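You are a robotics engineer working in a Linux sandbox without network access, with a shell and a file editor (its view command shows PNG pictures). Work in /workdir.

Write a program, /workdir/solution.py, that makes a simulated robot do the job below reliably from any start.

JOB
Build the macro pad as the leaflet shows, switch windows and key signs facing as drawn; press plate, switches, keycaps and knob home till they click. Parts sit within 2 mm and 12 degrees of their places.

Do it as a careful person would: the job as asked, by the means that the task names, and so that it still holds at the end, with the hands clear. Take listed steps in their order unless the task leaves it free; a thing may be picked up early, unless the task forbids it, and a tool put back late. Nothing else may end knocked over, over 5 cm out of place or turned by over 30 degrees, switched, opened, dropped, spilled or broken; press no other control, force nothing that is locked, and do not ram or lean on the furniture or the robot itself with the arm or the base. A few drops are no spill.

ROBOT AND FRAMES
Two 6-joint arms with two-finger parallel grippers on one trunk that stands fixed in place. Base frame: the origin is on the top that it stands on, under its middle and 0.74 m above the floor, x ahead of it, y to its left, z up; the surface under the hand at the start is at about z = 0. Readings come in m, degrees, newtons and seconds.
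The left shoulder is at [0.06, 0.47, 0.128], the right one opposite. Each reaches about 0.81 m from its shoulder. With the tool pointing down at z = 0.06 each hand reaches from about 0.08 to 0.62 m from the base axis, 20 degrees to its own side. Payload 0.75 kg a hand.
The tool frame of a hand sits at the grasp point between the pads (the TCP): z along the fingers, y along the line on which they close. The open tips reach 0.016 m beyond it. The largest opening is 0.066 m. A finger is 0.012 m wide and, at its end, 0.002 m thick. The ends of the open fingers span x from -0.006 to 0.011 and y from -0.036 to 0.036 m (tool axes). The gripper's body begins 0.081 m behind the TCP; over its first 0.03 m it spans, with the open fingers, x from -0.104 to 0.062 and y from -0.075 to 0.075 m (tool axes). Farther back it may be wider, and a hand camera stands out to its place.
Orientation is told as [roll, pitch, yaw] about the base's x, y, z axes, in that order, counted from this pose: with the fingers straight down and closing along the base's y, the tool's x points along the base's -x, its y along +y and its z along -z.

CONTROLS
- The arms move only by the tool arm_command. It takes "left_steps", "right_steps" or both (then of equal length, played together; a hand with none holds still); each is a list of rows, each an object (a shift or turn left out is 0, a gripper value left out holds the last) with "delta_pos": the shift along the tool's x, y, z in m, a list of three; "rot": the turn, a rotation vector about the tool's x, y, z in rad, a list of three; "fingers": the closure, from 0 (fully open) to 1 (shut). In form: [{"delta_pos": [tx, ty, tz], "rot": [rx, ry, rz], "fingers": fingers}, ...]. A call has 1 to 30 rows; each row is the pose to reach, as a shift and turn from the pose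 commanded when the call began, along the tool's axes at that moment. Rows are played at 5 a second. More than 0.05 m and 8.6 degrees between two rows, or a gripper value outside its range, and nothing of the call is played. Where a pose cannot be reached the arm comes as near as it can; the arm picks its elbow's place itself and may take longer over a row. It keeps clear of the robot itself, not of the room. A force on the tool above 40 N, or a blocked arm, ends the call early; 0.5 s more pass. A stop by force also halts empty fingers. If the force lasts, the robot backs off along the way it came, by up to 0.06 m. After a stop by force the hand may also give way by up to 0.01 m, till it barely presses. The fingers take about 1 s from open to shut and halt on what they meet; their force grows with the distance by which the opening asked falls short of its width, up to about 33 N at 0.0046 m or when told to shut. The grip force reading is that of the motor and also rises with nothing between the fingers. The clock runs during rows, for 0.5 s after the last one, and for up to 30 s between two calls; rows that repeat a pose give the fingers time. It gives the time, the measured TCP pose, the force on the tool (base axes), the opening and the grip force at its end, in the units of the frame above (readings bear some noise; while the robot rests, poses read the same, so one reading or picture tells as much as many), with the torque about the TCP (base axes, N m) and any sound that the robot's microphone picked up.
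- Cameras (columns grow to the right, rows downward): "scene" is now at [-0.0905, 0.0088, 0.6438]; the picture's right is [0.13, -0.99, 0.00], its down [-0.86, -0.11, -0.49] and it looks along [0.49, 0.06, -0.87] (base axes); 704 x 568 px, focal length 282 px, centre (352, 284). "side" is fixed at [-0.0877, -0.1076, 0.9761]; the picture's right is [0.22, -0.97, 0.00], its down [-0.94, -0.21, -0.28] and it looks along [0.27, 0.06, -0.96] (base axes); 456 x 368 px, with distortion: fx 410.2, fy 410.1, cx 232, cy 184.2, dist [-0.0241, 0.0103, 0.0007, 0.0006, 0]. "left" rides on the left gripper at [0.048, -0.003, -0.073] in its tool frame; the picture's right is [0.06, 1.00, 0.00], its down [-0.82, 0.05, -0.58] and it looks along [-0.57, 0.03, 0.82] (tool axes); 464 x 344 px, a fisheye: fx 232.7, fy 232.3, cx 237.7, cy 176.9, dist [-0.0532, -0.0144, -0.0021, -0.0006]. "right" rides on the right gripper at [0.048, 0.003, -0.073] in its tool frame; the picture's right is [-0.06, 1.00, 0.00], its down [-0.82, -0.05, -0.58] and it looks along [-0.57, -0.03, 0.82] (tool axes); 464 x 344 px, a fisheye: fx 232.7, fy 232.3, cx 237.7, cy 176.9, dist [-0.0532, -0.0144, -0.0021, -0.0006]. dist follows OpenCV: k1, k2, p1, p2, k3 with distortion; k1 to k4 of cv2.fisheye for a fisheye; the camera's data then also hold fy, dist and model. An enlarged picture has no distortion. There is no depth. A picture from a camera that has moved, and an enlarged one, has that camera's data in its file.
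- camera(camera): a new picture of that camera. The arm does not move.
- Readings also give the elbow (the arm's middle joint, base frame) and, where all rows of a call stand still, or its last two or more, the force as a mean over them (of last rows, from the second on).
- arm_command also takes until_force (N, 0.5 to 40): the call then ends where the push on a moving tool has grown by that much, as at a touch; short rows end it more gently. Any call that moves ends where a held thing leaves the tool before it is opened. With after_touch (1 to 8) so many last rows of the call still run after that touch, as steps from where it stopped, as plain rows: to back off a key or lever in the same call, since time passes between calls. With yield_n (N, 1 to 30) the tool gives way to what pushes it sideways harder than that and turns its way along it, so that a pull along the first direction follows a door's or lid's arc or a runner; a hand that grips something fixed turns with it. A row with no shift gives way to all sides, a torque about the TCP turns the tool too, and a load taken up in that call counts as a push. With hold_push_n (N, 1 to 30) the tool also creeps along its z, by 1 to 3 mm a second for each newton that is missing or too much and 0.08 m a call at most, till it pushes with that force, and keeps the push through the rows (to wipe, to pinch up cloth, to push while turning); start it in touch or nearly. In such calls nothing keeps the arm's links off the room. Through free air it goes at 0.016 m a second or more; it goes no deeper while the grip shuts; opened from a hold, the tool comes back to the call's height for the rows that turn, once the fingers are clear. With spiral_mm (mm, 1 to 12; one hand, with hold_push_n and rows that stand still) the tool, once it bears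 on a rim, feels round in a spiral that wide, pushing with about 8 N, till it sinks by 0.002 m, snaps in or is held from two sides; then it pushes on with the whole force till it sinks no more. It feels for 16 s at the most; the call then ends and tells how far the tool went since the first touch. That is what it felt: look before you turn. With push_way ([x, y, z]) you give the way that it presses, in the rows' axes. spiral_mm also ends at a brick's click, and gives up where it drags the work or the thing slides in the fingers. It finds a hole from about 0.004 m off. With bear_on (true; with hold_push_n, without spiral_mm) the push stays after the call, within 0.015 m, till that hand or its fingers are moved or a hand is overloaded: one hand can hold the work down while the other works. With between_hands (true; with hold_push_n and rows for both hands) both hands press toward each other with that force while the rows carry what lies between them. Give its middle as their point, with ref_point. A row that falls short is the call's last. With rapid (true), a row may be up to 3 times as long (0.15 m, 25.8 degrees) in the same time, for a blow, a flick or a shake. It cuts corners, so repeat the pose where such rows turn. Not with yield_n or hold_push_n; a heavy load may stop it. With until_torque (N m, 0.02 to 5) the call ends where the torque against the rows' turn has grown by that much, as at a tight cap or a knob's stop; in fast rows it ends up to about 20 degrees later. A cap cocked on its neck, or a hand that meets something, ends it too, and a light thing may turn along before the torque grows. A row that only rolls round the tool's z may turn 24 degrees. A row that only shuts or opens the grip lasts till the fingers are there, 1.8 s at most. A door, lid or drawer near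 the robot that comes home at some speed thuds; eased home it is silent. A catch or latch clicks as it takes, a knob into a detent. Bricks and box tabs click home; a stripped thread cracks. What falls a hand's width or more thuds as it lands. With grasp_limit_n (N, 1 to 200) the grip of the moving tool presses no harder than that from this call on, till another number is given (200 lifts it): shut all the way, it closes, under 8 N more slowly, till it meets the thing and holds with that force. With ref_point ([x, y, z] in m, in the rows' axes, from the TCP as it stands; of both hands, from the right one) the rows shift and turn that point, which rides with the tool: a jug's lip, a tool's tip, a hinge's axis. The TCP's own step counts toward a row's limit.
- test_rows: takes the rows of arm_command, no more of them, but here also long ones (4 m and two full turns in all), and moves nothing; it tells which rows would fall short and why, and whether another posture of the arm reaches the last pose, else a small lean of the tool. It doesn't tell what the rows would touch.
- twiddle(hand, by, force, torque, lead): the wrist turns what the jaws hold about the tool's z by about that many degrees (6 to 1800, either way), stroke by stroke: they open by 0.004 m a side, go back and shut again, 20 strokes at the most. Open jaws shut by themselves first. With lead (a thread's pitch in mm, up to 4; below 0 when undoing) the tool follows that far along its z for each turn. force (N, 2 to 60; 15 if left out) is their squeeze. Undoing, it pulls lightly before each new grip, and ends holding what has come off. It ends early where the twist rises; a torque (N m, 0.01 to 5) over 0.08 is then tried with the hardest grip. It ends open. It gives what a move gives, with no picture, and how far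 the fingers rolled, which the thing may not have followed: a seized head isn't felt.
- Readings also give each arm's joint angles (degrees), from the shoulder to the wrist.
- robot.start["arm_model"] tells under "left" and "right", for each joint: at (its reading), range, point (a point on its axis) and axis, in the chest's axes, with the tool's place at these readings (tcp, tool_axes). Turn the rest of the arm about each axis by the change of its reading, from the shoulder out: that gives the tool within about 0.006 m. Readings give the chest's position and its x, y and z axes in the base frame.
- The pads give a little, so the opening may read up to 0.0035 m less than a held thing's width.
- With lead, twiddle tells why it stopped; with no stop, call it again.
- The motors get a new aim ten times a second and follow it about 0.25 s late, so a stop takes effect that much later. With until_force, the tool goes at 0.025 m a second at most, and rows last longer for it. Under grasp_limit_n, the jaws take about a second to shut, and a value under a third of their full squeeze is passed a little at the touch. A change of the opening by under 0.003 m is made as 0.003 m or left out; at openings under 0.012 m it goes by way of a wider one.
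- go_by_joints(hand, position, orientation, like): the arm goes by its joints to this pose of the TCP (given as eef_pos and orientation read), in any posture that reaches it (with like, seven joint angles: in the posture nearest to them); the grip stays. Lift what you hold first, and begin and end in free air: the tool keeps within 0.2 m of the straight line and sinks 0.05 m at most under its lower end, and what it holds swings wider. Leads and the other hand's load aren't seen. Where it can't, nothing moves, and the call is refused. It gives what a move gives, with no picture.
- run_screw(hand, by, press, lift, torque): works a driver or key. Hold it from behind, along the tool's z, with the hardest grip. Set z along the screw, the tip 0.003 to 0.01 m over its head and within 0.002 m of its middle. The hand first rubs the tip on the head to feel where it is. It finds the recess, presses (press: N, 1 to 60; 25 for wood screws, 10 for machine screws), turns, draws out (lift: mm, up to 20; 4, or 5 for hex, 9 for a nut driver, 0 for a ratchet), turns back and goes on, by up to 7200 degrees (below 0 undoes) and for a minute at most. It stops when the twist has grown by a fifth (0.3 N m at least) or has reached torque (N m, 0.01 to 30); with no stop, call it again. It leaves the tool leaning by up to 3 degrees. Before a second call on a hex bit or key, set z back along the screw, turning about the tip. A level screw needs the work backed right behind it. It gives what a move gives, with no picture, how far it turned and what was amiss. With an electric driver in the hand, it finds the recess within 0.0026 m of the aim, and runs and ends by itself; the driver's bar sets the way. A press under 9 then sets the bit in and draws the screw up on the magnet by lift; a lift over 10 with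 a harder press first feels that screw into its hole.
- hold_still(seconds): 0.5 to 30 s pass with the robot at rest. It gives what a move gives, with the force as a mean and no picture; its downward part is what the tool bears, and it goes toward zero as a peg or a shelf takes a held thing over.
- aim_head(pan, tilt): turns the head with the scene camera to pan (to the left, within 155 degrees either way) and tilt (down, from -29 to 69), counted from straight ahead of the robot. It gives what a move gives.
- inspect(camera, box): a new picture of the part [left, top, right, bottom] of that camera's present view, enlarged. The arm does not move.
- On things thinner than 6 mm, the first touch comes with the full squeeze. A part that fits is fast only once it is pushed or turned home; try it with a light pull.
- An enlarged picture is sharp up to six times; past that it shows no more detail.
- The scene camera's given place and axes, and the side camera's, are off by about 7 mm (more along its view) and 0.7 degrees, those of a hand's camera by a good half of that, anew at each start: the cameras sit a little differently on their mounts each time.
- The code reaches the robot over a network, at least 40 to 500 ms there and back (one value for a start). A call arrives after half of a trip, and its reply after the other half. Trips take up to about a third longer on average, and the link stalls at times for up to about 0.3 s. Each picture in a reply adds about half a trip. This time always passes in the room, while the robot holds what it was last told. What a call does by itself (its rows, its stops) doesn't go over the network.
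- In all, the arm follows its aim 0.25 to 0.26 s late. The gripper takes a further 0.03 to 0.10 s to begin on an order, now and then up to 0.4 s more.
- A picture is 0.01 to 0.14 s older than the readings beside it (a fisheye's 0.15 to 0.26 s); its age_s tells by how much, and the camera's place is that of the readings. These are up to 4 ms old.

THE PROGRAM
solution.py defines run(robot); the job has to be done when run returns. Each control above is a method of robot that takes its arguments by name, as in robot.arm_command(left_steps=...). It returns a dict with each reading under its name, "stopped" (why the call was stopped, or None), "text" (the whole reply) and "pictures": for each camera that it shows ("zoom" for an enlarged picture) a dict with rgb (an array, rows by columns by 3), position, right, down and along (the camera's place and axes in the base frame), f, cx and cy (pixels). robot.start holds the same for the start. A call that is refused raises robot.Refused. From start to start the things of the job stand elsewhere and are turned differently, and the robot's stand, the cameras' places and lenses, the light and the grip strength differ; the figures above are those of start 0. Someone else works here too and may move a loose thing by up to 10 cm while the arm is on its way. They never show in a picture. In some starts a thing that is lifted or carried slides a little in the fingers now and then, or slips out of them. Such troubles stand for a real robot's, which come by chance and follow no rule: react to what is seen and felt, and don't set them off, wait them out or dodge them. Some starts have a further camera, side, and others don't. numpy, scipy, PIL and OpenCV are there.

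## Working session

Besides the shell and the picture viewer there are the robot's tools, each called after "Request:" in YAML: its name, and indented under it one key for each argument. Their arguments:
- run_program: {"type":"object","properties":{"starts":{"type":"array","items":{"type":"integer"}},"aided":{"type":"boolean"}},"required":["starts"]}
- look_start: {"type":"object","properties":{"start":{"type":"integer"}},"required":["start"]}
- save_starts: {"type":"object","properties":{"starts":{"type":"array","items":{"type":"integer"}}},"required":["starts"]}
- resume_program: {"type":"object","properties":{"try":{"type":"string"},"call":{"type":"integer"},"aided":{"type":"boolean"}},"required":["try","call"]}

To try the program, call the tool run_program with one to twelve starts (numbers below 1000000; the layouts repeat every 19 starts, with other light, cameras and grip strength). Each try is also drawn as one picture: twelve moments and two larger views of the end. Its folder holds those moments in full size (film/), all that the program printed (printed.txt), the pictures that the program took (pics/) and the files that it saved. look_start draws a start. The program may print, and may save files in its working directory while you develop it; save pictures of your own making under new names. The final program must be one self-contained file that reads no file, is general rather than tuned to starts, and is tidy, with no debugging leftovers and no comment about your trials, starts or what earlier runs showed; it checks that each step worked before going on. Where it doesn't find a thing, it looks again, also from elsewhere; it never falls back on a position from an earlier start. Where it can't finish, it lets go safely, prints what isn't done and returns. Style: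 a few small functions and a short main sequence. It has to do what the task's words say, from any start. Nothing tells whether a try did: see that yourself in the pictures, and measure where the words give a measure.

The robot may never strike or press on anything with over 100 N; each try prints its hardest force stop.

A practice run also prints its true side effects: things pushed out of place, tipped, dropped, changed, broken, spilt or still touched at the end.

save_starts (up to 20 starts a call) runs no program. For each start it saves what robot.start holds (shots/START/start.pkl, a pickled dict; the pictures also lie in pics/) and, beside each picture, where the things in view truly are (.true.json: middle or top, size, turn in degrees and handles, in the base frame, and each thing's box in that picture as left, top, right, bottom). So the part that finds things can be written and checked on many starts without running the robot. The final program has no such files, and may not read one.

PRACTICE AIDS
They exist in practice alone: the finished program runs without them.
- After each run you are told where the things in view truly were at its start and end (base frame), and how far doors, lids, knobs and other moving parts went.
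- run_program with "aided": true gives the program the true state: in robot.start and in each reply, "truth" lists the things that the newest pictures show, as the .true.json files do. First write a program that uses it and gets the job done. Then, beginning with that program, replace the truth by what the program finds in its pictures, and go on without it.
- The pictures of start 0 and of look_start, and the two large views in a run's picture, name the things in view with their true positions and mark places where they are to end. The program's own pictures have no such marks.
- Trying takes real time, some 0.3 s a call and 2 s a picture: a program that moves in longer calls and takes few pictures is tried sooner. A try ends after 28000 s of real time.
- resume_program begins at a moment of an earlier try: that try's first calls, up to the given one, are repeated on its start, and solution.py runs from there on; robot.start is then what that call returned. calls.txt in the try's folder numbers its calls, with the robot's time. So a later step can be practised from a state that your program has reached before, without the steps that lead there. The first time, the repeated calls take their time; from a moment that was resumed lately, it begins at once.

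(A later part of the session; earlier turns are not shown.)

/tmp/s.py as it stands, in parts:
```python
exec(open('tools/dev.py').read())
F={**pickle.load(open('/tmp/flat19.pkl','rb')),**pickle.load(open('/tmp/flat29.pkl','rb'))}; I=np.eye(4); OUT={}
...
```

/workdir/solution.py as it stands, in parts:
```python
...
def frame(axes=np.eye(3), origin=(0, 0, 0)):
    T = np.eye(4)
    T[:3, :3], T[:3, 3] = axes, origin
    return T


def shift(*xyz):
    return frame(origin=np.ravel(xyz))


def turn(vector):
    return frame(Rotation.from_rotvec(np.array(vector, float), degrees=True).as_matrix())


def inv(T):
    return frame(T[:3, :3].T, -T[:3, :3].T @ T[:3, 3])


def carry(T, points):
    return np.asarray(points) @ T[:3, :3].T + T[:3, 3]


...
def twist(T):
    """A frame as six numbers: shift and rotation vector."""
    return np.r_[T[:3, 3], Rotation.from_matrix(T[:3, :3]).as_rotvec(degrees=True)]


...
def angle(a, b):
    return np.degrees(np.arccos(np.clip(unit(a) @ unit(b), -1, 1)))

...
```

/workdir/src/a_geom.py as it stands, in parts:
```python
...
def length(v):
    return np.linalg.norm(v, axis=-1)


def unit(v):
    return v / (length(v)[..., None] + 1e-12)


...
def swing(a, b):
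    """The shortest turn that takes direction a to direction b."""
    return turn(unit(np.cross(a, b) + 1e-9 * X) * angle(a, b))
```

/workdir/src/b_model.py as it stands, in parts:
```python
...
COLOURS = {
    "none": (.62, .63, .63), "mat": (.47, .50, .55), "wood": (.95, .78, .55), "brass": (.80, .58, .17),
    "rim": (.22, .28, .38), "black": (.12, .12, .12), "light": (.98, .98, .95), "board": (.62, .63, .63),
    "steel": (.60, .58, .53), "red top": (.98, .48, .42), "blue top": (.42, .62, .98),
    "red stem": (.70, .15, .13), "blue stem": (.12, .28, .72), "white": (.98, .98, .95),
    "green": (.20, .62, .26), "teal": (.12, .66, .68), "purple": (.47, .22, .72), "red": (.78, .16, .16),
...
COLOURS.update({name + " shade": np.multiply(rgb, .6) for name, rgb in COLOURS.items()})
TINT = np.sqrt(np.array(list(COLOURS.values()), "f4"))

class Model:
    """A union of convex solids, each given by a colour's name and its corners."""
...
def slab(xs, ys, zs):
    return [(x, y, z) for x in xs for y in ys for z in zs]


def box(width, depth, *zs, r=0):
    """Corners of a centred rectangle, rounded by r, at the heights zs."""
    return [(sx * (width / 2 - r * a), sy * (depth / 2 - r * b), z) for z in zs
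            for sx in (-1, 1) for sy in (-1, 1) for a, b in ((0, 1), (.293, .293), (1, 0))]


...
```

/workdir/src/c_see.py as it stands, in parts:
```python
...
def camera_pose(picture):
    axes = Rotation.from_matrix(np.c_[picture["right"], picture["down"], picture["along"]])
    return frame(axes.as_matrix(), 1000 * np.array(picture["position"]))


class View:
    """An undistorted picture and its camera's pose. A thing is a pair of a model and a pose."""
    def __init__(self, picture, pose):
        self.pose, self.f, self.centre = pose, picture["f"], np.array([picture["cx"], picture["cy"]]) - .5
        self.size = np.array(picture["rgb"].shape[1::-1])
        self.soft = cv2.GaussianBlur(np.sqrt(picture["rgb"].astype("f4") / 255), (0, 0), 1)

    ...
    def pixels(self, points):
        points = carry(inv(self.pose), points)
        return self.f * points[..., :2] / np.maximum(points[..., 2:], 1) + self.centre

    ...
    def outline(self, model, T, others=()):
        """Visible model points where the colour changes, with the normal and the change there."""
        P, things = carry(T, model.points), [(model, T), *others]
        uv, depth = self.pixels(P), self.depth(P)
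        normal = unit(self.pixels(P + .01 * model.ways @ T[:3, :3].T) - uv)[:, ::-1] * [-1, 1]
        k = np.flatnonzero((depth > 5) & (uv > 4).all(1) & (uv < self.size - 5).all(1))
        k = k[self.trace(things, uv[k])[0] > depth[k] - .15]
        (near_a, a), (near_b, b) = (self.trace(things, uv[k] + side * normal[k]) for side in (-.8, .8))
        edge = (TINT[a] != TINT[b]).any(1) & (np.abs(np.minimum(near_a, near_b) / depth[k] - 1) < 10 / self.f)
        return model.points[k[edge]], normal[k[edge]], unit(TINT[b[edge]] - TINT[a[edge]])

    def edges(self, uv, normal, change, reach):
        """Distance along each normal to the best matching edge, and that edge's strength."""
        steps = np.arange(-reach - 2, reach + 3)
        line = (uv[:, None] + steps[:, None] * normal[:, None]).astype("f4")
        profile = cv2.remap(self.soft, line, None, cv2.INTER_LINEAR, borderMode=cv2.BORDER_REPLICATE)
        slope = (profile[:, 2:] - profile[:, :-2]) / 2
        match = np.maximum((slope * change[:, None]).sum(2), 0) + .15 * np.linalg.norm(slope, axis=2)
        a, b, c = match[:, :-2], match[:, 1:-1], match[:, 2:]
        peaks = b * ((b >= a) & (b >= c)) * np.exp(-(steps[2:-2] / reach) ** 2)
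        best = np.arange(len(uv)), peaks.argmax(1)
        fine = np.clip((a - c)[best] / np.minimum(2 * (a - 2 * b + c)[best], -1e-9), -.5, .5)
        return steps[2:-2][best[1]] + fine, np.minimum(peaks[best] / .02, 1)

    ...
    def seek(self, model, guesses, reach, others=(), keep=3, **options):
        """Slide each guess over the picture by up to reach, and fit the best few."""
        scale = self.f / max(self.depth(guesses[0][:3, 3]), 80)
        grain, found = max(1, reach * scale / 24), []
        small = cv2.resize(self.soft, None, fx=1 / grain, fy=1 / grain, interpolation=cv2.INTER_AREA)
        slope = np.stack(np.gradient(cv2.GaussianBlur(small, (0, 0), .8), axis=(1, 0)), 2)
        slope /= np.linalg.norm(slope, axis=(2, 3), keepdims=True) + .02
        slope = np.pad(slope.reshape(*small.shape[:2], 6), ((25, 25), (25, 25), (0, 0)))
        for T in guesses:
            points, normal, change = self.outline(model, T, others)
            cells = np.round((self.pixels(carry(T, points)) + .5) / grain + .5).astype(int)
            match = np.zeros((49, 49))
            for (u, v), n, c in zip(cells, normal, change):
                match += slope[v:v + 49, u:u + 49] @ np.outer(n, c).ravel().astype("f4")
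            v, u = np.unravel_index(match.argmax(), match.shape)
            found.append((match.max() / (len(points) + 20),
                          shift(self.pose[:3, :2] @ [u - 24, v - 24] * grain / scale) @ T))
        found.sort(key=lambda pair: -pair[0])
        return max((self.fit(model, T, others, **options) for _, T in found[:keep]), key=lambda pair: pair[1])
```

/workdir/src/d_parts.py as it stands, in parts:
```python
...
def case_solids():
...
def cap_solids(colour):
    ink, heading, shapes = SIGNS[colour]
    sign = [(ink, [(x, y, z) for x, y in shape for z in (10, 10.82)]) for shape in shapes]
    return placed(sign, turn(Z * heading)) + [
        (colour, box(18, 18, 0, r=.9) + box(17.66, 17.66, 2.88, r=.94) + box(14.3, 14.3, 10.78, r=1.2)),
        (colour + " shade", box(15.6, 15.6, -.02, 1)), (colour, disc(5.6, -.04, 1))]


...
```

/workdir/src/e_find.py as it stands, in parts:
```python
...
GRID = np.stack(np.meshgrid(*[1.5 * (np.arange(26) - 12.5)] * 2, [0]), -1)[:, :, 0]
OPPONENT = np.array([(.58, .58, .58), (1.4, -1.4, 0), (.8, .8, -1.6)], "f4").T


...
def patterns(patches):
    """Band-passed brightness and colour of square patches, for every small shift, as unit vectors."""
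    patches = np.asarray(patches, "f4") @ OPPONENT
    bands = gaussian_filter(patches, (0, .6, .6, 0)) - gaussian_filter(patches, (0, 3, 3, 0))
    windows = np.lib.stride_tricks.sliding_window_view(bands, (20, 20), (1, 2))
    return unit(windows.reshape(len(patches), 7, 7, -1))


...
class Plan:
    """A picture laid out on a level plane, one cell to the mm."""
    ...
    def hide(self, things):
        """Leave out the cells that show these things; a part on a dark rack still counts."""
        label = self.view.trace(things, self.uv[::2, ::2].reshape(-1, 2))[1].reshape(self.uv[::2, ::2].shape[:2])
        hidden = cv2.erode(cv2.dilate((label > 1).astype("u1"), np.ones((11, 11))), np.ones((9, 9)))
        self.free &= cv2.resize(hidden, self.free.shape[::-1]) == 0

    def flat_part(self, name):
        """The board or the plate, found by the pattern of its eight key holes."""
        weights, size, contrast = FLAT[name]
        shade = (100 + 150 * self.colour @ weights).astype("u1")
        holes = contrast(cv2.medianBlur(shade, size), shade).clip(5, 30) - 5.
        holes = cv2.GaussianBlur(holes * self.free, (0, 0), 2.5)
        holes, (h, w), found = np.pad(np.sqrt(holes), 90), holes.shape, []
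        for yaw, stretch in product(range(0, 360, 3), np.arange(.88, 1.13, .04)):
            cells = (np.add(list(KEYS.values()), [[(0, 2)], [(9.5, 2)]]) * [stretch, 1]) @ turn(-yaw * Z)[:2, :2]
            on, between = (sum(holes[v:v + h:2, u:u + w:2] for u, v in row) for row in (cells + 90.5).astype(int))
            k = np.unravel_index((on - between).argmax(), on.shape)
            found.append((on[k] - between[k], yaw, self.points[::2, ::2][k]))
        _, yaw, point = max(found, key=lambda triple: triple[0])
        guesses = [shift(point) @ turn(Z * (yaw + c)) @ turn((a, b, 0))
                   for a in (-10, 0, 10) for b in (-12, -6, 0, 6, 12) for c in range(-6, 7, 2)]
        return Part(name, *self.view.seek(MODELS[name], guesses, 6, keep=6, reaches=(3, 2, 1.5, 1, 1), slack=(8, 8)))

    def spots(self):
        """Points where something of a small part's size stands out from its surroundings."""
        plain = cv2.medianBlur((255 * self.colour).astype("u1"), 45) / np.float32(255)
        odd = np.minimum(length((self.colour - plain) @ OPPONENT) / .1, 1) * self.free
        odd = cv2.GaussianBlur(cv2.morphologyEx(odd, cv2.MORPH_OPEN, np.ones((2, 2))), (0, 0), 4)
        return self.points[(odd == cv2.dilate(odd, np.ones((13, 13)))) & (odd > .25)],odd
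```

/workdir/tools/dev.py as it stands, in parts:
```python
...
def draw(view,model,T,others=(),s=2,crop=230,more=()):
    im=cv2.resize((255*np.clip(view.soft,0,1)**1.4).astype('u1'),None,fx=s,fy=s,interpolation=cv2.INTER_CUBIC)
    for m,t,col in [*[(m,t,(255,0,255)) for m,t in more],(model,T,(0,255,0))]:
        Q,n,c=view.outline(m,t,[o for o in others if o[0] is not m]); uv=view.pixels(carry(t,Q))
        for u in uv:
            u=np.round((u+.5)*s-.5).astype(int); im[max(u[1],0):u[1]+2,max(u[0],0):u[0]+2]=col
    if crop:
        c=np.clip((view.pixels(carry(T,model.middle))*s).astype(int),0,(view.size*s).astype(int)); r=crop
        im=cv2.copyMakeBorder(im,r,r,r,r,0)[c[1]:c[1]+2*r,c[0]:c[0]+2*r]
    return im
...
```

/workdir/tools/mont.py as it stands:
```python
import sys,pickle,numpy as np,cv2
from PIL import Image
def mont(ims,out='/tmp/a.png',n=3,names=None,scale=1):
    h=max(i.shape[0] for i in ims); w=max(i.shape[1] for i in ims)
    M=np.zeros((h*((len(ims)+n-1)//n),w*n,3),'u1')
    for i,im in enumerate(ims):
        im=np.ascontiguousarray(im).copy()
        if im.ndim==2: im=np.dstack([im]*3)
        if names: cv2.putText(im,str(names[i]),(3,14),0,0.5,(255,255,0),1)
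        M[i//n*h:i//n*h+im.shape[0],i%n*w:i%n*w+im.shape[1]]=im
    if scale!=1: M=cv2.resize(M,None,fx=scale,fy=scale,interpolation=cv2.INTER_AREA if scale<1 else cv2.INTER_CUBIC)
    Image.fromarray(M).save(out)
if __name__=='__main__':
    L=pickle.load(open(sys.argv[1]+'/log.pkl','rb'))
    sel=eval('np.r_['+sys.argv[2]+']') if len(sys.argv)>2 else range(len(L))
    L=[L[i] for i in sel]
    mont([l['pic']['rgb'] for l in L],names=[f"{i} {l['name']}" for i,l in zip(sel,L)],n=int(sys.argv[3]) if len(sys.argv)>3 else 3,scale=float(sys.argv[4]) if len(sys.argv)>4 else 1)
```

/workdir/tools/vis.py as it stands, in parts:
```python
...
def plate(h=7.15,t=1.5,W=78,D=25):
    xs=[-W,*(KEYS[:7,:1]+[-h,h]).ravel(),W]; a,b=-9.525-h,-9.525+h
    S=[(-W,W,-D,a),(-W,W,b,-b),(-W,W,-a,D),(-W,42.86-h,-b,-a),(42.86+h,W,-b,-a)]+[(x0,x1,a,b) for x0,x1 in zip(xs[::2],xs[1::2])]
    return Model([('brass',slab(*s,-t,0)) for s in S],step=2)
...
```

View /tmp/a.png

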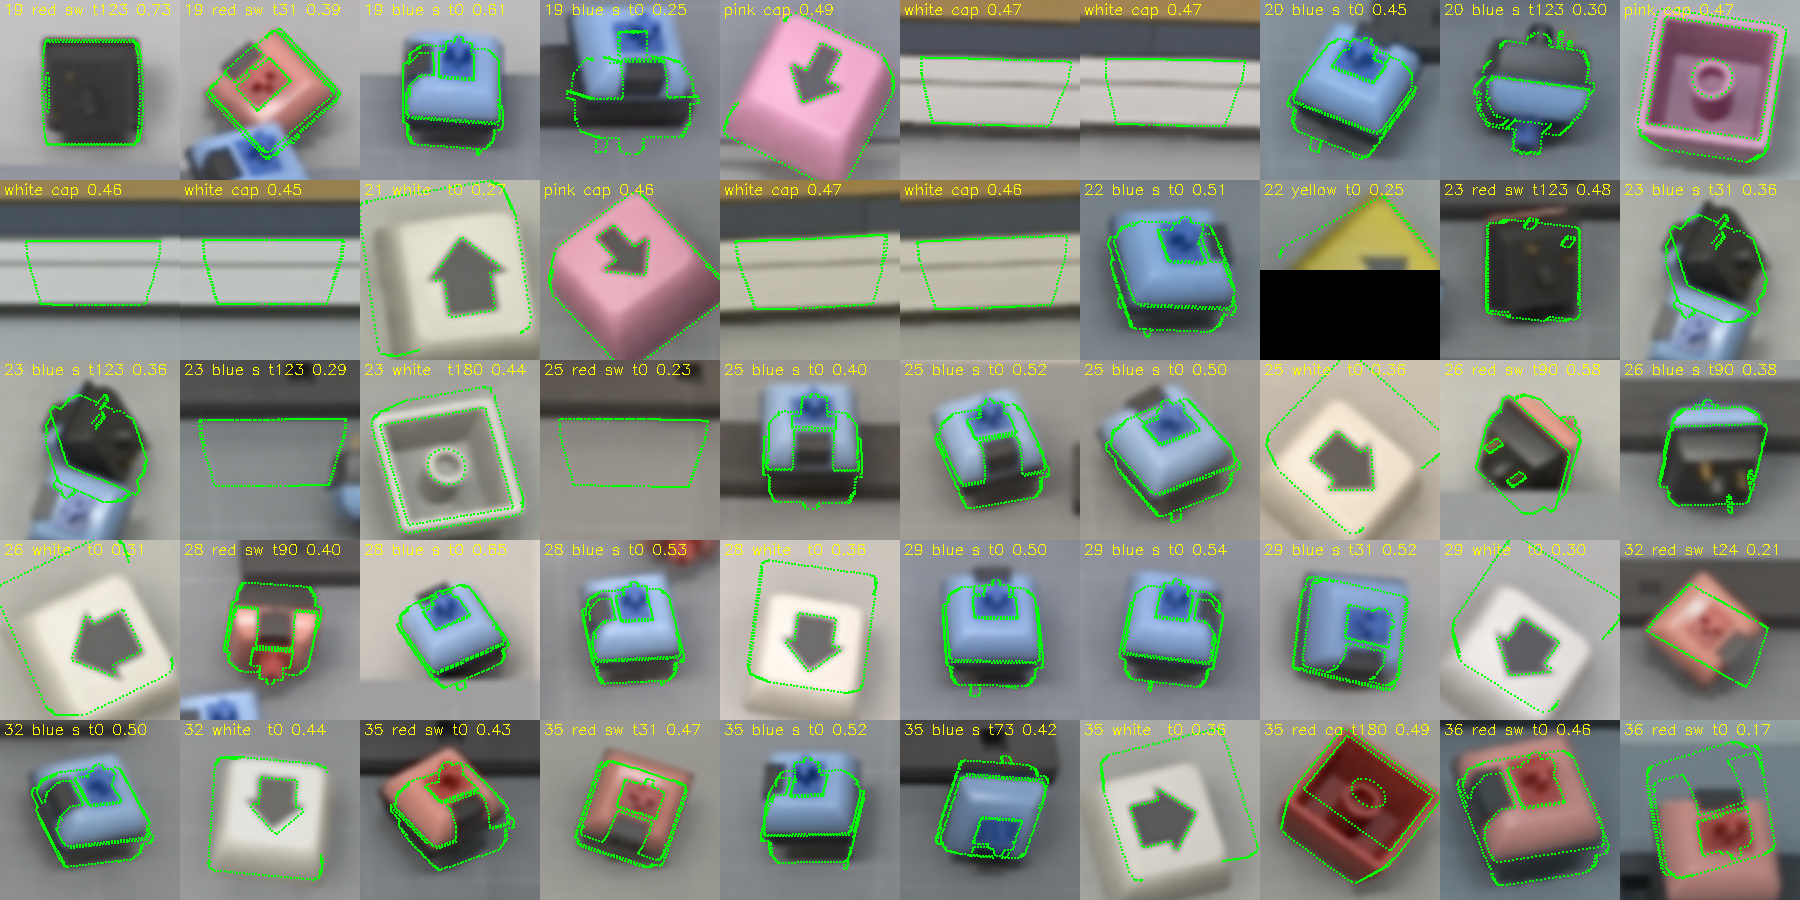

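```bash
cd /workdir; python3 - <<'E'
s=open('src/b_model.py').read()
s=s.replace('''TINT = np.sqrt(np.array(list(COLOURS.values()), "f4"))''','''OPPONENT = np.array([(.58, .58, .58), (1.4, -1.4, 0), (.8, .8, -1.6)], "f4").T
TINT = np.sqrt(np.array(list(COLOURS.values()), "f4")) @ OPPONENT''')
s=s.replace('"white": (.98, .98, .95)','"white": (.74, .74, .71)')
open('src/b_model.py','w').write(s)
s=open('src/c_see.py').read()
s=s.replace('''/ 255), (0, 0), 1)''','''/ 255) @ OPPONENT, (0, 0), 1)''')
s=s.replace('''unit(TINT[b[edge]] - TINT[a[edge]])''','''TINT[b[edge]] - TINT[a[edge]]''')
s=s.replace('''        match = np.maximum((slope * change[:, None]).sum(2), 0) + .15 * np.linalg.norm(slope, axis=2)
''','''        match = np.maximum((slope * change[:, None]).sum(2), 0) + .08 * np.abs(slope[..., 0])
        match /= length(change)[:, None] + .03
''')
s=s.replace("zip(cells, normal, change)","zip(cells, normal, unit(change))")
open('src/c_see.py','w').write(s)
s=open('src/e_find.py').read()
s=s.replace('''OPPONENT = np.array([(.58, .58, .58), (1.4, -1.4, 0), (.8, .8, -1.6)], "f4").T\n''','')
s=s.replace('''patches = np.asarray(patches, "f4") @ OPPONENT''','''patches = np.asarray(patches, "f4")''')
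s=s.replace("self.colour @ weights","self.colour @ np.linalg.solve(OPPONENT, weights)")
a=s.index('        plain = cv2.medianBlur')
s=s[:a]+'''        levels = (128 + 120 * (self.colour - [1, 0, 0])).clip(0, 255).astype("u1")
        odd = np.minimum(length(cv2.absdiff(levels, cv2.medianBlur(levels, 45))) / 12, 1) * self.free
        lines = np.maximum(*(cv2.medianBlur((255 * odd).astype("u1"), 3) * 0 + cv2.morphologyEx(odd, cv2.MORPH_OPEN, np.ones(k)) for k in ((1, 61), (61, 1))))
        odd = cv2.GaussianBlur(cv2.morphologyEx(odd - lines, cv2.MORPH_OPEN, np.ones((3, 3))), (0, 0), 4)
        return self.points[(odd == cv2.dilate(odd, np.ones((13, 13)))) & (odd > .25)],odd
'''
s=s.replace('cv2.medianBlur((255 * odd).astype("u1"), 3) * 0 + ','').replace("np.ones((11, 11))), np.ones((9, 9)))","np.ones((11, 11))), np.ones((7, 7)))")
open('src/e_find.py','w').write(s)
s=open('src/d_parts.py').read()
s=s.replace('''        (colour + " shade", box(15.6''','''        (colour.replace("white", "light"), box(13.3, 13.3, 10, 10.8, r=1.2)),
        (colour + " shade", box(15.6''')
open('src/d_parts.py','w').write(s)
s=open('tools/dev.py').read()
s=s.replace("np.clip(view.soft,0,1)","np.clip(view.soft@np.linalg.inv(OPPONENT),0,1)")
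open('tools/dev.py','w').write(s)
E
export OMP_NUM_THREADS=1; python3 /tmp/s.py $(seq 19 28) > /tmp/o1 & python3 /tmp/s.py $(seq 29 37) > /tmp/o2; wait; cat /tmp/o1 /tmp/o2 | sed 's/switch/sw/g; s/ cap//g'
```

```text
19 41 13s [red sw t123: knob d3 t100 s0.74] [red sw t31: red sw d2 t35 s0.39] [blue sw t0: blue sw d2 t19 s0.58] [blue sw t0: red sw d29 t35 s0.39] [blue sw t0: blue sw d5 t37 s0.16] 
     rest: orange 0.88; pink 0.70; white 0.38; white 0.31; white 0.29; white 0.28; white 0.27;
20 37 11s [blue sw t0: blue sw d1 t22 s0.44] [blue sw t123: blue sw d1 t123 s0.39] 
     rest: orange 0.85; pink 0.47; white 0.36; white 0.32; white 0.29; white 0.29; knob 0.28;
21 36 10s [red sw t123: knob d4 t135 s0.33] [white t0: white d1 t4 s0.44] 
     rest: orange 0.83; pink 0.63; white 0.31; white 0.28; knob 0.26; white 0.24; white 0.24;
22 31 9s [blue sw t0: blue sw d2 t16 s0.44] [yellow t0: yellow d6 t82 s0.30] 
     rest: orange 0.81; pink 0.53; white 0.37; white 0.28; white 0.26; knob 0.26; white 0.25;
23 39 11s [red sw t123: knob d4 t82 s0.48] [blue sw t31: blue sw d18 t164 s0.32] [blue sw t123: blue sw d3 t164 s0.32] [blue sw t123: white d21 t135 s0.24] [white t180: white d6 t84 s0.31] 
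     rest: orange 0.81; pink 0.45; white 0.44; white 0.40; white 0.34; white 0.34; white 0.33;
24 37 10s [blue sw t32: white d3 t98 s0.22] 
     rest: orange 0.82; white 0.43; white 0.39; pink 0.38; white 0.38; white 0.32; teal 0.25;
25 46 13s [red sw t0: red sw d8 t61 s0.17] [blue sw t0: blue sw d6 t55 s0.13] [white t0: white d3 t17 s0.41] 
     rest: orange 0.83; pink 0.50; white 0.44; white 0.44; white 0.41; white 0.36; white 0.35;
26 37 10s [blue sw t90: blue sw d1 t87 s0.44] 
     rest: orange 0.59; white 0.37; white 0.35; white 0.34; white 0.34; white 0.34; pink 0.31;
27 44 13s [red sw t0: red sw d2 t23 s0.52] [red sw t73: white d11 t127 s0.23] [yellow t180: yellow d2 t161 s0.51] 
     rest: orange 0.84; white 0.44; pink 0.41; white 0.39; white 0.30; knob 0.29; white 0.29;
28 44 12s [red sw t90: red sw d3 t103 s0.31] [blue sw t0: blue sw d2 t19 s0.54] [white t0: white d3 t16 s0.46] 
     rest: orange 0.83; pink 0.59; white 0.45; white 0.40; white 0.36; white 0.35; white 0.32;
29 45 15s [blue sw t0: blue sw d1 t20 s0.52] [blue sw t25: white d19 t132 s0.22] [blue sw t0: blue sw d2 t19 s0.54] [white t0: white d5 t38 s0.39] 
     rest: orange 0.82; pink 0.69; white 0.46; white 0.46; white 0.43; white 0.31; white 0.31;
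30 30 8s [blue sw t105: blue sw d3 t98 s0.26] [white t0: white d7 t64 s0.13] 
     rest: orange 0.84; pink 0.40; white 0.34; white 0.32; knob 0.21; white 0.20; white 0.16;
31 36 11s [red sw t123: knob d2 t86 s0.70] 
     rest: orange 0.78; pink 0.60; white 0.30; white 0.28; white 0.26; white 0.25; white 0.24;
32 48 14s [red sw t24: red sw d4 t25 s0.26] [white t0: white d1 t6 s0.42] 
     rest: orange 0.85; pink 0.48; white 0.45; white 0.45; white 0.44; white 0.43; white 0.37;
33 38 11s [white t180: white d7 t83 s0.34] 
     rest: orange 0.84; pink 0.41; white 0.40; white 0.39; white 0.35; white 0.35; white 0.27;
34 33 9s 
     rest: orange 0.84; pink 0.65; white 0.39; white 0.33; white 0.32; white 0.30; white 0.30;
35 45 13s [red sw t31: red sw d2 t14 s0.43] [blue sw t0: blue sw d3 t25 s0.52] [blue sw t73: blue sw d1 t76 s0.42] 
     rest: orange 0.87; pink 0.66; white 0.33; knob 0.33; white 0.31; white 0.31; white 0.30;
36 33 9s [red sw t0: red sw d8 t62 s0.17] [blue sw t0: white d33 t121 s0.20] 
     rest: orange 0.86; pink 0.45; white 0.33; white 0.28; white 0.22; white 0.20; knob 0.17;
37 46 13s 
     rest: orange 0.72; pink 0.69; knob 0.44; knob 0.39; white 0.37; white 0.36; white 0.32;
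```

```bash
cd /workdir; cat > src/f_arm.py <<'E'

# ---------------------------------------------------------------- the arms

LINKS = [(Z, (0, 0, 0)), (Y, (60, 0, 300)), (Y, (0, 0, 300)), (Z, (0, 0, 0)), (Y, (0, 0, 0)), (Z, (0, 0, 200))]
LOWEST, HIGHEST = np.array([(-170, -100, 14, -170, 10, -172), (170, 67, 174, 170, 124, 172)])
DOWN, TIP = turn(180 * Y), shift(3, 0, 16.5)
SAG, PLAY = np.array([(0, -1, -.3, 0, 0, 0), (.15, .7, .35, .2, .2, .2)])


class Trouble(Exception):
    """A step did not work out."""


def tool_pose(q):
    """The tool as seen from the shoulder."""
    T = np.eye(4)
    for a, (axis, link) in zip(q, LINKS):
        T = T @ turn(a * axis) @ shift(link)
    return T


def posture(T):
    """Joint angles for a tool pose; not a number when it is out of reach."""
    x, y, z = T[:3, 3] - 200 * T[:3, 2]
    upper, far, slant = np.hypot(60, 300), length([x, y, z]), np.arctan2(np.hypot(x, y), z)
    if far > upper + 300:
        return np.full(6, np.nan)
    swivel = np.arctan2(y, x)
    shoulder = slant - np.arccos((far ** 2 + 60 ** 2) / (2 * upper * far)) - np.arctan2(60, 300)
    forearm = slant + np.arccos((far ** 2 - 60 ** 2) / (600 * far))
    W = Rotation.from_euler("ZY", (swivel, forearm)).as_matrix().T @ T[:3, :3]
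    return np.degrees([swivel, shoulder, forearm - shoulder,
                       np.arctan2(W[1, 2], W[0, 2]), np.arccos(W[2, 2].clip(-1, 1)), np.arctan2(W[2, 1], -W[2, 0])])


@lru_cache(None)
def fingers(opening, step=1):
    """Both fingers in the tip frame: the tool's axes, midway between the fingertips."""
    return Model([("black", slab((-5.07, 5.07), s * (opening / 2 + np.array([0, 1.64])), [0])
                   + slab((-31.7, 19.7), s * (opening / 2 + np.array([7.4, 40.2])), [-80])) for s in (-1, 1)], step)


class Arm:
    """One arm with its camera. Poses are those of the tip frame in the pad frame."""

    def __init__(self, robot, hand):
        self.robot, self.hand, self.reply, self.base = robot, hand, robot.start, np.eye(4)
        self.shoulder = shift(1000 * np.add(robot.start["chest position"], robot.start["arm_model"][hand]["point"][1]))
        self.lens = robot.start["pictures"][hand]
        self.eye = inv(self.shoulder @ tool_pose(self.q) @ TIP) @ camera_pose(self.lens)
        self.errors, self.rest = np.zeros(9), np.eye(4)
        self.doubt = np.diag([1.5, 1, 1, 3, 3, 4, 10, 10, 4]) ** 2
        self.aim, self.sag, self.held = self.q, SAG.copy(), None

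    tip = property(lambda self: self.tip_at(self.errors) @ self.rest)
    opening = property(lambda self: 1000 * self.reply[self.hand + "_gripper_width"])
    force = property(lambda self: np.array(self.reply[self.hand + "_ft_force"]))

    @property
    def q(self):
        turned = frame(Rotation.from_euler("xyz", self.reply[self.hand + "_orientation"], degrees=True).as_matrix())
        return posture(inv(self.shoulder) @ shift(1000 * np.array(self.reply[self.hand + "_eef_pos"])) @ turned @ DOWN)

    def tip_at(self, errors):
        return shift(errors[6:]) @ self.base @ self.shoulder @ tool_pose(self.q + errors[:6]) @ TIP

    def joints(self, goal):
        return posture(inv(shift(self.errors[6:]) @ self.base @ self.shoulder) @ goal @ inv(TIP @ self.rest)) - self.errors[:6]

    def leeway(self, goal):
        """Degrees to the nearest joint limit; negative where the goal is out of reach."""
        q = self.joints(goal)
        return np.nan_to_num(np.minimum(q - LOWEST, HIGHEST - q), nan=-99).min()

    def learn(self, true):
        """Take in where the tip truly is, as joint offsets, a shift of the base and what is left over."""
        now = inv(self.tip_at(self.errors))
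        H = np.array([twist(now @ self.tip_at(self.errors + e)) for e in np.eye(9)]).T
        gain = self.doubt @ H.T @ np.linalg.inv(H @ self.doubt @ H.T + np.eye(6))
        self.errors = self.errors + gain @ twist(now @ true)
        self.doubt = self.doubt - gain @ H @ self.doubt + 1e-4 * np.eye(9)
        self.rest = inv(self.tip_at(self.errors)) @ true

    def look(self, point, width):
        """An enlarged picture of about that many mm round a point."""
        camera, lens = self.tip @ self.eye, self.lens
        ray = carry(inv(camera), point)
        off = np.radians(angle(ray, Z))
        off *= np.polyval([*lens["dist"][::-1], 1], off ** 2)
        half = np.clip(lens["f"] * width / 2 / length(ray), 39, 165)
        centre = np.clip(off * lens["f"] * unit(ray[:2]) + [lens["cx"], lens["cy"]], half + 1,
                         np.array(lens["rgb"].shape[1::-1]) - half - 1)
        reply = self.robot.inspect(camera=self.hand, box=np.r_[centre - half, centre + half].tolist())
        return View(reply["pictures"]["zoom"], camera)

    def own(self):
        """The fingers and what they hold, as things."""
        return [(fingers(round(self.opening)), self.tip)] + ([(self.held.model, self.tip @ self.held.pose)] if self.held else [])

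    def find_fingers(self):
        """Correct the camera's place on the hand by the look of the open fingers."""
        view = self.look(self.tip[:3, 3], 90)
        seen, score = view.seek(fingers(round(self.opening, 1)), [self.tip], 10, reaches=(6, 4, 2, 1, .5), slack=(5, .01))
        if score < .6:
            raise Trouble("the fingers are not seen")
        self.eye = inv(seen) @ view.pose

    def send(self, q):
        """Go by the joints to these angles."""
        T = self.shoulder @ tool_pose(q)
        like = np.insert(q * ([-1, 1, 1, -1, 1, -1] if self.hand == "left" else 1), 2, 0)
        self.aim, self.reply = q, self.robot.go_by_joints(
            hand=self.hand, position=(T[:3, 3] / 1000).tolist(), like=like.tolist(),
            orientation=Rotation.from_matrix((T @ DOWN)[:3, :3]).as_euler("xyz", degrees=True).tolist())

    def aim_for(self, goal):
        """Joint aims that make up for the friction on the way to the goal."""
        q = self.joints(goal)
        if np.isnan(q).any():
            raise Trouble("out of reach")
        way = np.sign(q - self.q) * (np.abs(q - self.q) > .02)
        return np.where(way, q + self.sag + way * PLAY, self.aim), way

    def move(self, goal, within=99):
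        """Go to a pose through free air, and go again till the tip is within so many mm of it."""
        for _ in range(6):
            aim, way = self.aim_for(goal)
            self.send(aim)
            self.sag = np.where(way, aim - self.q - way * PLAY, self.sag).clip(SAG - 1, SAG + 1)
            if length(twist(inv(goal) @ self.tip) * [1, 1, .5, .3, .3, .3]) < within:
                break

    def rows(self, steps, **options):
        """Play steps, given as six numbers each in the tool's axes."""
        rows = [{"delta_pos": (v[:3] / 1000).tolist(), "rot": np.radians(v[3:]).tolist()} for v in steps]
        self.reply = self.robot.arm_command(**{self.hand + "_steps": rows}, **options)

    def reach(self, goal, force):
        """Go straight to a pose; tells whether a touch of that force came first."""
        aim, _ = self.aim_for(goal)
        step = twist(inv(tool_pose(self.aim)) @ tool_pose(aim))
        self.rows(np.linspace(0, step, 3 + int(length(step) / 8))[1:], until_force=force)
        self.aim = self.q if self.reply["stopped"] else aim
        return bool(self.reply["stopped"])

    def grip(self, opening, squeeze=200):
        self.reply = self.robot.arm_command(**{self.hand + "_steps": [{"fingers": float(1 - min(opening / 66, 1))}] * 2},
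                                            grasp_limit_n=squeeze)
E
cat > tools/tail.py <<'E'

# ================= development tail
import pickle, time, os
np.set_printoptions(precision=2,suppress=True,linewidth=170)
LOG=[]; VIEWS=[]
def draw(view,things,s=1):
    im=cv2.resize((255*np.clip(view.soft@np.linalg.inv(OPPONENT),0,1)**1.6).astype('u1'),None,fx=s,fy=s,interpolation=cv2.INTER_CUBIC)
    for (m,t,oth),col in zip(things,[(0,255,0),(255,0,255),(0,255,255),(255,255,0)]*9):
        Q,n,c=view.outline(m,t,oth); uv=view.pixels(carry(t,Q))
        for u in uv:
            u=np.round((u+.5)*s-.5).astype(int); im[max(u[1],0):u[1]+1,max(u[0],0):u[0]+2]=col
    return im
NSHOW=[0]
def show(view,label,*things):
    im=draw(view,[(t[0],t[1],t[2] if len(t)>2 else ()) for t in things]); cv2.putText(im,f'{NSHOW[0]} {label}',(3,14),0,.5,(255,255,0),1)
    cv2.imwrite(f'v{NSHOW[0]:03d}.jpg',im[...,::-1],[1,92]); NSHOW[0]+=1
def said(A,label=''):
    t=A.reply['text']; print('   ',label,'tip',twist(A.tip@DOWN),'F',A.force,'w %.1f'%A.opening,'stop:',A.reply['stopped'],'|',[l for l in t.split('\n') if not l.startswith(('left_','right_','time_s','chest','head'))])
E
cat > /tmp/e.py <<'E'
def scene(robot):
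    tiles=[robot.inspect(camera='scene',box=[u,v,u+141,v+114])['pictures']['zoom'] for v in (196,306) for u in (148,282,416)]
    cx,cy=(max(t[k] for t in tiles) for k in('cx','cy'))
    M=np.zeros((int(max(cy-t['cy'] for t in tiles))+568,int(max(cx-t['cx'] for t in tiles))+704,3),'u1')
    for t in tiles: cv2.warpAffine(t['rgb'],np.array([[1,0,cx-t['cx']],[0,1,cy-t['cy']]]),M.shape[1::-1],M,cv2.INTER_LINEAR,cv2.BORDER_TRANSPARENT)
    return View(dict(tiles[0],rgb=M,cx=cx,cy=cy),camera_pose(tiles[0]))
def hand(p,yaw=0,pitch=0): return shift(p)@turn(Z*yaw)@turn(Y*pitch)@DOWN
I=np.eye(4)
def run(robot):
    L,R=Arm(robot,'left'),Arm(robot,'right')
    for A,s in((R,-1),(L,1)):
        A.move(hand((300,450*s,230))); A.find_fingers(); print(twist(A.eye))
    robot.aim_head(pan=0,tilt=60); v=scene(robot)
    J,q=v.seek(JIG,[shift(240,50,29.5)@turn(-90*Z)],150,reaches=(12,6,3,2,1.5)); v.pose=inv(J)@v.pose
    base=inv(shift(J[0,3],J[1,3],-TABLE)@swing(J[:3,2],Z)@frame(J[:3,:3])); print('pad',twist(inv(base)),q)
    L.base=R.base=base
    P=Plan(v,(-400,450),(-310,260)); P.hide([(JIG,I)]); plate=P.flat_part('plate'); P.hide([plate.thing]); board=P.flat_part('board'); print(twist(plate.pose),twist(board.pose))
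    CASE=Model(case_solids(),1.5)
    A=L
    for k,(p,yaw) in enumerate([((-20,0,75),0),((0,-20,60),90),((0,0,40),180),((0,0,30),0)]):
        G=hand(p,yaw)
        if A.leeway(G)<0: print('no',yaw); continue
        t=A.reply['time_s']; A.move(G); print('time',A.reply['time_s']-t,'miss',twist(inv(G)@A.tip))
        view=A.look((0,0,0),170); T,q=view.seek(JIG,[turn(Z*a) for a in(-6,-3,0,3,6)] if k==0 else [I],25 if k==0 else 5,A.own(),reaches=(8,6,4,2,1))
        T2,q2=view.fit(CASE,T,A.own()); print(twist(T),q,twist(T2),q2); show(view,'case',(CASE,T2,A.own())); A.learn(inv(T2)@A.tip); print(A.errors,twist(A.rest))
    rng=np.random.default_rng(0)
    for k in range(14):
        G=hand(rng.normal(0,1,3)*(1.5 if k%2 else 6)+[0,0,40]); out=[]
        for i in range(5):
            A.move(G); out.append(length((A.tip-G)[:3,3]))
        print(np.array(out),A.sag)
E
cat src/*.py tools/tail.py /tmp/e.py > solution.py; python3 -c "import solution"
```

```text
(no output)
```

Request:
run_program:
  starts: [1,3]
  aided: true

```text
start 1: the program ran to its end; ended at 93 s after 89 calls; force stops 0; side effects: none; picture: runs/015_start1/film.png
truly, at the start (base frame, m): green circuit board middle [0.178, 0.251, 0.02], turned -161.0 degrees; brass switch plate middle [0.35, 0.245, 0.018], turned -90.0 degrees; red pad switch middle [0.361, 0.052, 0.019], turned -53.0 degrees; red pad switch middle [0.434, 0.133, 0.009], turned -47.0 degrees; red pad switch middle [0.41, -0.068, 0.019], turned -98.0 degrees; red pad switch middle [0.405, -0.308, 0.008], turned 7.0 degrees; blue pad switch middle [0.41, -0.105, 0.019], turned 162.0 degrees; blue pad switch middle [0.334, -0.063, 0.019], turned 62.0 degrees; blue pad switch middle [0.378, -0.043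, 0.019], turned 152.0 degrees; blue pad switch middle [0.321, -0.172, 0.017], turned -10.0 degrees; white pad keycap middle [0.222, 0.097, 0.016], turned -90.0 degrees; green pad keycap middle [0.17, -0.143, 0.006], turned -78.0 degrees; teal pad keycap middle [0.162, -0.286, 0.006], turned -145.0 degrees; purple pad keycap middle [0.122, -0.094, 0.006], turned -178.0 degrees; red pad keycap middle [0.301, -0.298, 0.006], turned -131.0 degrees; yellow pad keycap middle [0.21, -0.19, 0.016], turned -159.0 degrees
truly, at the end (base frame, m): green circuit board middle [0.178, 0.251, 0.02], turned -161.0 degrees; brass switch plate middle [0.35, 0.245, 0.018], turned -90.0 degrees; red pad switch middle [0.361, 0.052, 0.019], turned -53.0 degrees; red pad switch middle [0.434, 0.133, 0.009], turned -47.0 degrees; red pad switch middle [0.41, -0.068, 0.019], turned -98.0 degrees; red pad switch middle [0.405, -0.308, 0.008], turned 7.0 degrees; blue pad switch middle [0.41, -0.105, 0.019], turned 162.0 degrees; blue pad switch middle [0.334, -0.063, 0.019], turned 62.0 degrees; blue pad switch middle [0.378, -0.043, 0.019], turned 152.0 degrees; blue pad switch middle [0.321, -0.172, 0.017], turned -10.0 degrees; white pad keycap middle [0.222, 0.097, 0.016], turned -90.0 degrees; green pad keycap middle [0.17, -0.143, 0.006], turned -78.0 degrees; teal pad keycap middle [0.162, -0.286, 0.006], turned -145.0 degrees; purple pad keycap middle [0.122, -0.094, 0.006], turned -178.0 degrees; red pad keycap middle [0.301, -0.298, 0.006], turned -131.0 degrees; yellow pad keycap middle [0.21, -0.19, 0.016], turned -159.0 degrees
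[ 41.67   5.98 -90.38 -26.92 -28.51  90.16]
[ 44.18  -1.28 -95.83 -28.06 -26.35  83.56]
pad [275.97  58.23  29.5    0.     0.   -89.79] 0.7626479908800519
[-194.25   58.29   -7.94    1.56   -0.53   -0.38] [-201.78 -109.64  -19.9     5.38    5.89  -70.92]
time 15.200000000000001 miss [ 1.45 -1.13  8.03  0.5   1.3   0.31]
[ 5.85 11.98 -1.37 -1.81 -0.16  1.08] 0.7925120668188737 [ 5.84 11.92 -1.75 -1.57 -0.63  1.09] 0.7978142545238626
[-1.03 -0.28  0.15  1.33  0.28 -0.27 -5.45 -9.78  0.04] [-0.02 -0.09 -0.01 -0.48 -0.09 -0.01]
time 2.599999999999998 miss [-0.61  0.09  0.17  0.31  0.03  0.09]
[-0.58 -0.43  0.64 -0.65  1.03 -0.03] 0.7071616300597194 [-1.17 -0.47  0.78 -0.12  0.17 -0.28] 0.7383779722174856
[ -0.96  -0.23   0.14   1.52   0.32  -0.4   -4.13 -10.56   0.02] [-0.16 -0.57  0.38 -0.15 -0.1  -0.13]
time 2.400000000000002 miss [ 0.39 -1.3   0.5   0.22 -0.09 -0.11]
[ 0.67  0.19 -0.31 -0.83  0.9   0.33] 0.8230168274872158 [ 0.74  0.13 -0.52 -0.44  0.94  0.33] 0.8444652729048843
[ -0.72  -0.19   0.15   1.46  -0.    -0.1   -4.82 -12.6    0.46] [-0.98 -0.04 -0.08  0.21  0.58  0.15]
time 3.6999999999999993 miss [-1.05 -1.63 -0.75  0.06 -0.31 -0.34]
[ 1.19 -0.22  0.41 -0.72  0.97 -0.14] 0.8227867422426939 [ 0.97 -0.18  0.27 -1.02  0.38  0.05] 0.7807676421511024
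[ -0.78  -0.16   0.15   1.67  -0.07  -0.17  -4.98 -13.01   0.63] [ 0.14 -0.27  0.15 -0.62  0.14  0.15]
[2.17 0.76 2.27 2.52 1.1 ] [ 0.04 -1.08 -0.34  0.09 -0.36 -0.27]
[1.73 1.59 1.46 0.96 1.95] [ 0.03 -1.15 -0.61  0.05  0.17 -0.03]
[1.47 0.71 0.82 1.37 1.07] [ 0.03 -1.17 -0.7  -0.08  0.29  0.15]
[1.52 0.41 1.55 0.74 1.31] [-0.04 -1.28 -0.59  0.15 -0.14 -0.3 ]
[3.07 1.4  1.22 1.07 1.38] [-0.05 -1.07 -0.64  0.04  0.11  0.  ]
[0.73 0.97 1.71 1.74 1.53] [-0.05 -1.13 -0.48  0.    0.18  0.06]
[1.73 1.12 1.29 0.77 1.11] [-0.03 -1.19 -0.45 -0.05 -0.08 -0.14]
[2.16 1.72 0.65 0.79 1.78] [-0.05 -1.17 -0.41  0.11 -0.05 -0.23]
[0.97 0.67 1.25 0.94 1.24] [-0.   -1.12 -0.59  0.25  0.12 -0.01]
[1.45 0.7  0.84 1.44 0.85] [-0.08 -1.2  -0.68  0.1   0.23 -0.24]
[1.72 0.7  1.34 1.01 1.03] [ 0.05 -1.1  -0.27  0.04 -0.07  0.15]
[2.3  0.62 1.29 0.95 1.76] [ 0.12 -1.04 -0.46 -0.24 -0.15 -0.08]
[1.07 0.19 0.44 0.17 0.67] [ 0.04 -1.05 -0.48  0.07  0.05 -0.03]
[1.25 0.57 1.15 0.63 1.24] [ 0.04 -0.93 -0.81 -0.11  0.08  0.13]

start 3: the program ran to its end; ended at 98 s after 89 calls; force stops 0; side effects: none; picture: runs/015_start3/film.png
truly, at the start (base frame, m): green circuit board middle [0.145, 0.184, 0.021], turned -174.0 degrees; brass switch plate middle [0.3, 0.195, 0.018], turned -90.0 degrees; red pad switch middle [0.383, 0.008, 0.009], turned 61.0 degrees; red pad switch middle [0.364, -0.111, 0.019], turned -164.0 degrees; red pad switch middle [0.417, -0.157, 0.008], turned 151.0 degrees; red pad switch middle [0.38, -0.292, 0.009], turned 179.0 degrees; blue pad switch middle [0.316, -0.13, 0.019], turned -90.0 degrees; blue pad switch middle [0.331, 0.036, 0.019], turned 50.0 degrees; blue pad switch middle [0.316, -0.039, 0.019], turned 141.0 degrees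; blue pad switch middle [0.268, -0.235, 0.019], turned 2.0 degrees; white pad keycap middle [0.145, -0.162, 0.016], turned -19.0 degrees; green pad keycap middle [0.225, -0.185, 0.016], turned -153.0 degrees; teal pad keycap middle [0.107, -0.267, 0.006], turned -90.0 degrees; purple pad keycap middle [0.109, -0.115, 0.006], turned -135.0 degrees; red pad keycap middle [0.224, -0.258, 0.016], turned 144.0 degrees; yellow pad keycap middle [-0.005, -0.074, 0.006], turned 40.0 degrees
truly, at the end (base frame, m): green circuit board middle [0.145, 0.184, 0.021], turned -174.0 degrees; brass switch plate middle [0.3, 0.195, 0.018], turned -90.0 degrees; red pad switch middle [0.383, 0.008, 0.009], turned 61.0 degrees; red pad switch middle [0.364, -0.111, 0.019], turned -164.0 degrees; red pad switch middle [0.417, -0.157, 0.008], turned 151.0 degrees; red pad switch middle [0.38, -0.292, 0.009], turned 179.0 degrees; blue pad switch middle [0.316, -0.13, 0.019], turned -90.0 degrees; blue pad switch middle [0.331, 0.036, 0.019], turned 50.0 degrees; blue pad switch middle [0.316, -0.039, 0.019], turned 141.0 degrees; blue pad switch middle [0.268, -0.235, 0.019], turned 2.0 degrees; white pad keycap middle [0.145, -0.162, 0.016], turned -19.0 degrees; green pad keycap middle [0.225, -0.185, 0.016], turned -153.0 degrees; teal pad keycap middle [0.107, -0.267, 0.006], turned -90.0 degrees; purple pad keycap middle [0.109, -0.115, 0.006], turned -135.0 degrees; red pad keycap middle [0.224, -0.258, 0.016], turned 144.0 degrees; yellow pad keycap middle [-0.005, -0.074, 0.006], turned 40.0 degrees
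[ 44.33   5.99 -92.82 -26.96 -28.38  90.24]
[ 46.39  -3.68 -89.49 -28.09 -26.28  83.65]
pad [247.85  -7.98  29.5    0.     0.   -90.48] 0.7596580358399384
[-194.64   59.15   -8.82    1.82   -0.43   -0.25] [ 53.73 231.44 -23.94 -12.42  -3.17  -2.48]
time 16.3 miss [ 0.63 -2.86  9.73  0.3   1.3   0.42]
[-2.93 -8.15 -2.1  -0.56 -0.12 -3.92] 0.7166943384655786 [-3.08 -8.15 -2.39 -0.68 -0.62 -3.83] 0.6624453514729122
[ 0.32 -0.1  -0.2   0.67  0.37 -3.4   5.87  1.63  0.6 ] [-0.07  0.02 -0.05 -0.01  0.31 -0.21]
time 2.6999999999999993 miss [-1.67 -0.26  1.24  0.28  0.05 -0.49]
[-6.23  0.39  1.21  0.04  0.51 -0.11] 0.6955534535347296 [-6.56  0.36  1.36  0.45  0.01 -0.29] 0.7241809551765684
[ 0.94  0.03 -0.42  0.45  0.49 -3.1  10.41 -2.65  0.07] [ 0.04 -3.22  0.63 -0.05  0.55 -0.15]
time 2.599999999999998 miss [ 0.56 -0.38 -2.33  0.34 -0.01 -0.07]
[-2.35  2.4  -0.57 -0.26  0.22  0.33] 0.8115209305113016 [-2.13  2.33 -1.16 -0.15  0.58  0.31] 0.83261026695003
[ 0.81 -0.03 -0.5   0.34  0.27 -3.16  9.26 -1.44 -0.63] [ 1.11 -0.5  -0.32  0.06  0.76  0.11]
time 3.700000000000003 miss [ 1.32 -1.01  1.96  0.49  0.09 -0.13]
[ 2.02 -0.18  0.79 -0.16  0.76 -0.1 ] 0.7636977917594915 [ 1.63 -0.15  0.5  -0.68 -0.31  0.08] 0.669428847327079
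[ 0.9   0.07 -0.37  0.6   0.23 -3.08  9.79 -3.01  0.82] [ 1.87 -0.47  0.08 -0.45  0.8   0.14]
[0.64 1.35 1.18 1.   2.91] [-0.02 -1.24 -0.63  0.03  0.16  0.08]
[1.45 1.36 0.73 0.67 1.05] [ 0.09 -1.21 -0.49 -0.03 -0.18  0.06]
[0.93 1.07 1.33 1.53 2.  ] [ 0.03 -1.29 -0.68 -0.1   0.17 -0.27]
[1.31 0.95 0.89 1.55 1.9 ] [ 0.03 -1.2  -0.29 -0.23 -0.09 -0.13]
[1.1  0.79 2.46 0.45 1.35] [ 0.03 -1.04 -0.61 -0.02  0.13  0.09]
[0.83 0.62 1.71 1.41 1.25] [ 0.13 -1.27 -0.36 -0.17  0.07  0.09]
[1.33 0.67 1.28 0.99 1.49] [-0.   -1.27 -0.31 -0.02 -0.24 -0.16]
[1.38 0.8  0.53 1.17 0.22] [-0.01 -1.16 -0.44  0.18 -0.11  0.01]
[1.37 1.32 1.3  1.89 0.85] [-0.01 -1.14 -0.25  0.09  0.01 -0.29]
[2.11 1.6  1.32 0.93 0.93] [ 0.06 -1.24 -0.44 -0.12  0.09  0.2 ]
[0.59 1.02 2.58 2.08 1.08] [-0.05 -1.14 -0.55  0.11  0.13 -0.24]
[1.95 1.29 1.01 1.75 1.03] [ 0.04 -1.03 -0.44 -0.16  0.02  0.1 ]
[2.24 1.05 2.68 2.59 2.36] [ 0.12 -1.03 -0.4  -0.12  0.02  0.15]
[2.15 2.21 1.51 3.92 1.95] [ 0.08 -1.11 -0.48 -0.1  -0.08 -0.1 ]
```

```bash
cd /workdir; cat > tools/vs.py <<'E'
import sys,glob,numpy as np,cv2
sys.path.insert(0,'/workdir/tools')
from mont import mont
d=glob.glob('/workdir/runs/%03d_start%s'%(int(sys.argv[1]),sys.argv[2]))[0]
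fs=sorted(glob.glob(d+'/v*.jpg'))
if len(sys.argv)>3 and sys.argv[3]!='all': fs=[d+'/v%03d.jpg'%i for i in eval('np.r_['+sys.argv[3]+']')]
ims=[cv2.imread(f) for f in fs]; ims=[i[...,::-1] for i in ims if i is not None]
mont(ims,n=int(sys.argv[4]) if len(sys.argv)>4 else 4,scale=float(sys.argv[5]) if len(sys.argv)>5 else 1)
E
python3 tools/vs.py 15 3; sed -n 1,24p runs/015_start3/calls.txt | cut -c1-200
```

```text
1 1.7 s go_by_joints
2 2.0 s inspect
3 4.3 s go_by_joints
4 4.5 s inspect
5 6.0 s aim_head
6 6.2 s inspect
7 6.6 s inspect
8 6.9 s inspect
9 7.3 s inspect
10 7.6 s inspect
11 8.0 s inspect
12 20.6 s go_by_joints
13 20.9 s inspect
14 23.3 s go_by_joints
15 23.6 s inspect
16 25.9 s go_by_joints
17 26.1 s inspect
18 29.6 s go_by_joints
19 29.8 s inspect
20 31.1 s go_by_joints
21 32.0 s go_by_joints
22 33.0 s go_by_joints
23 34.0 s go_by_joints
24 34.9 s go_by_joints
```

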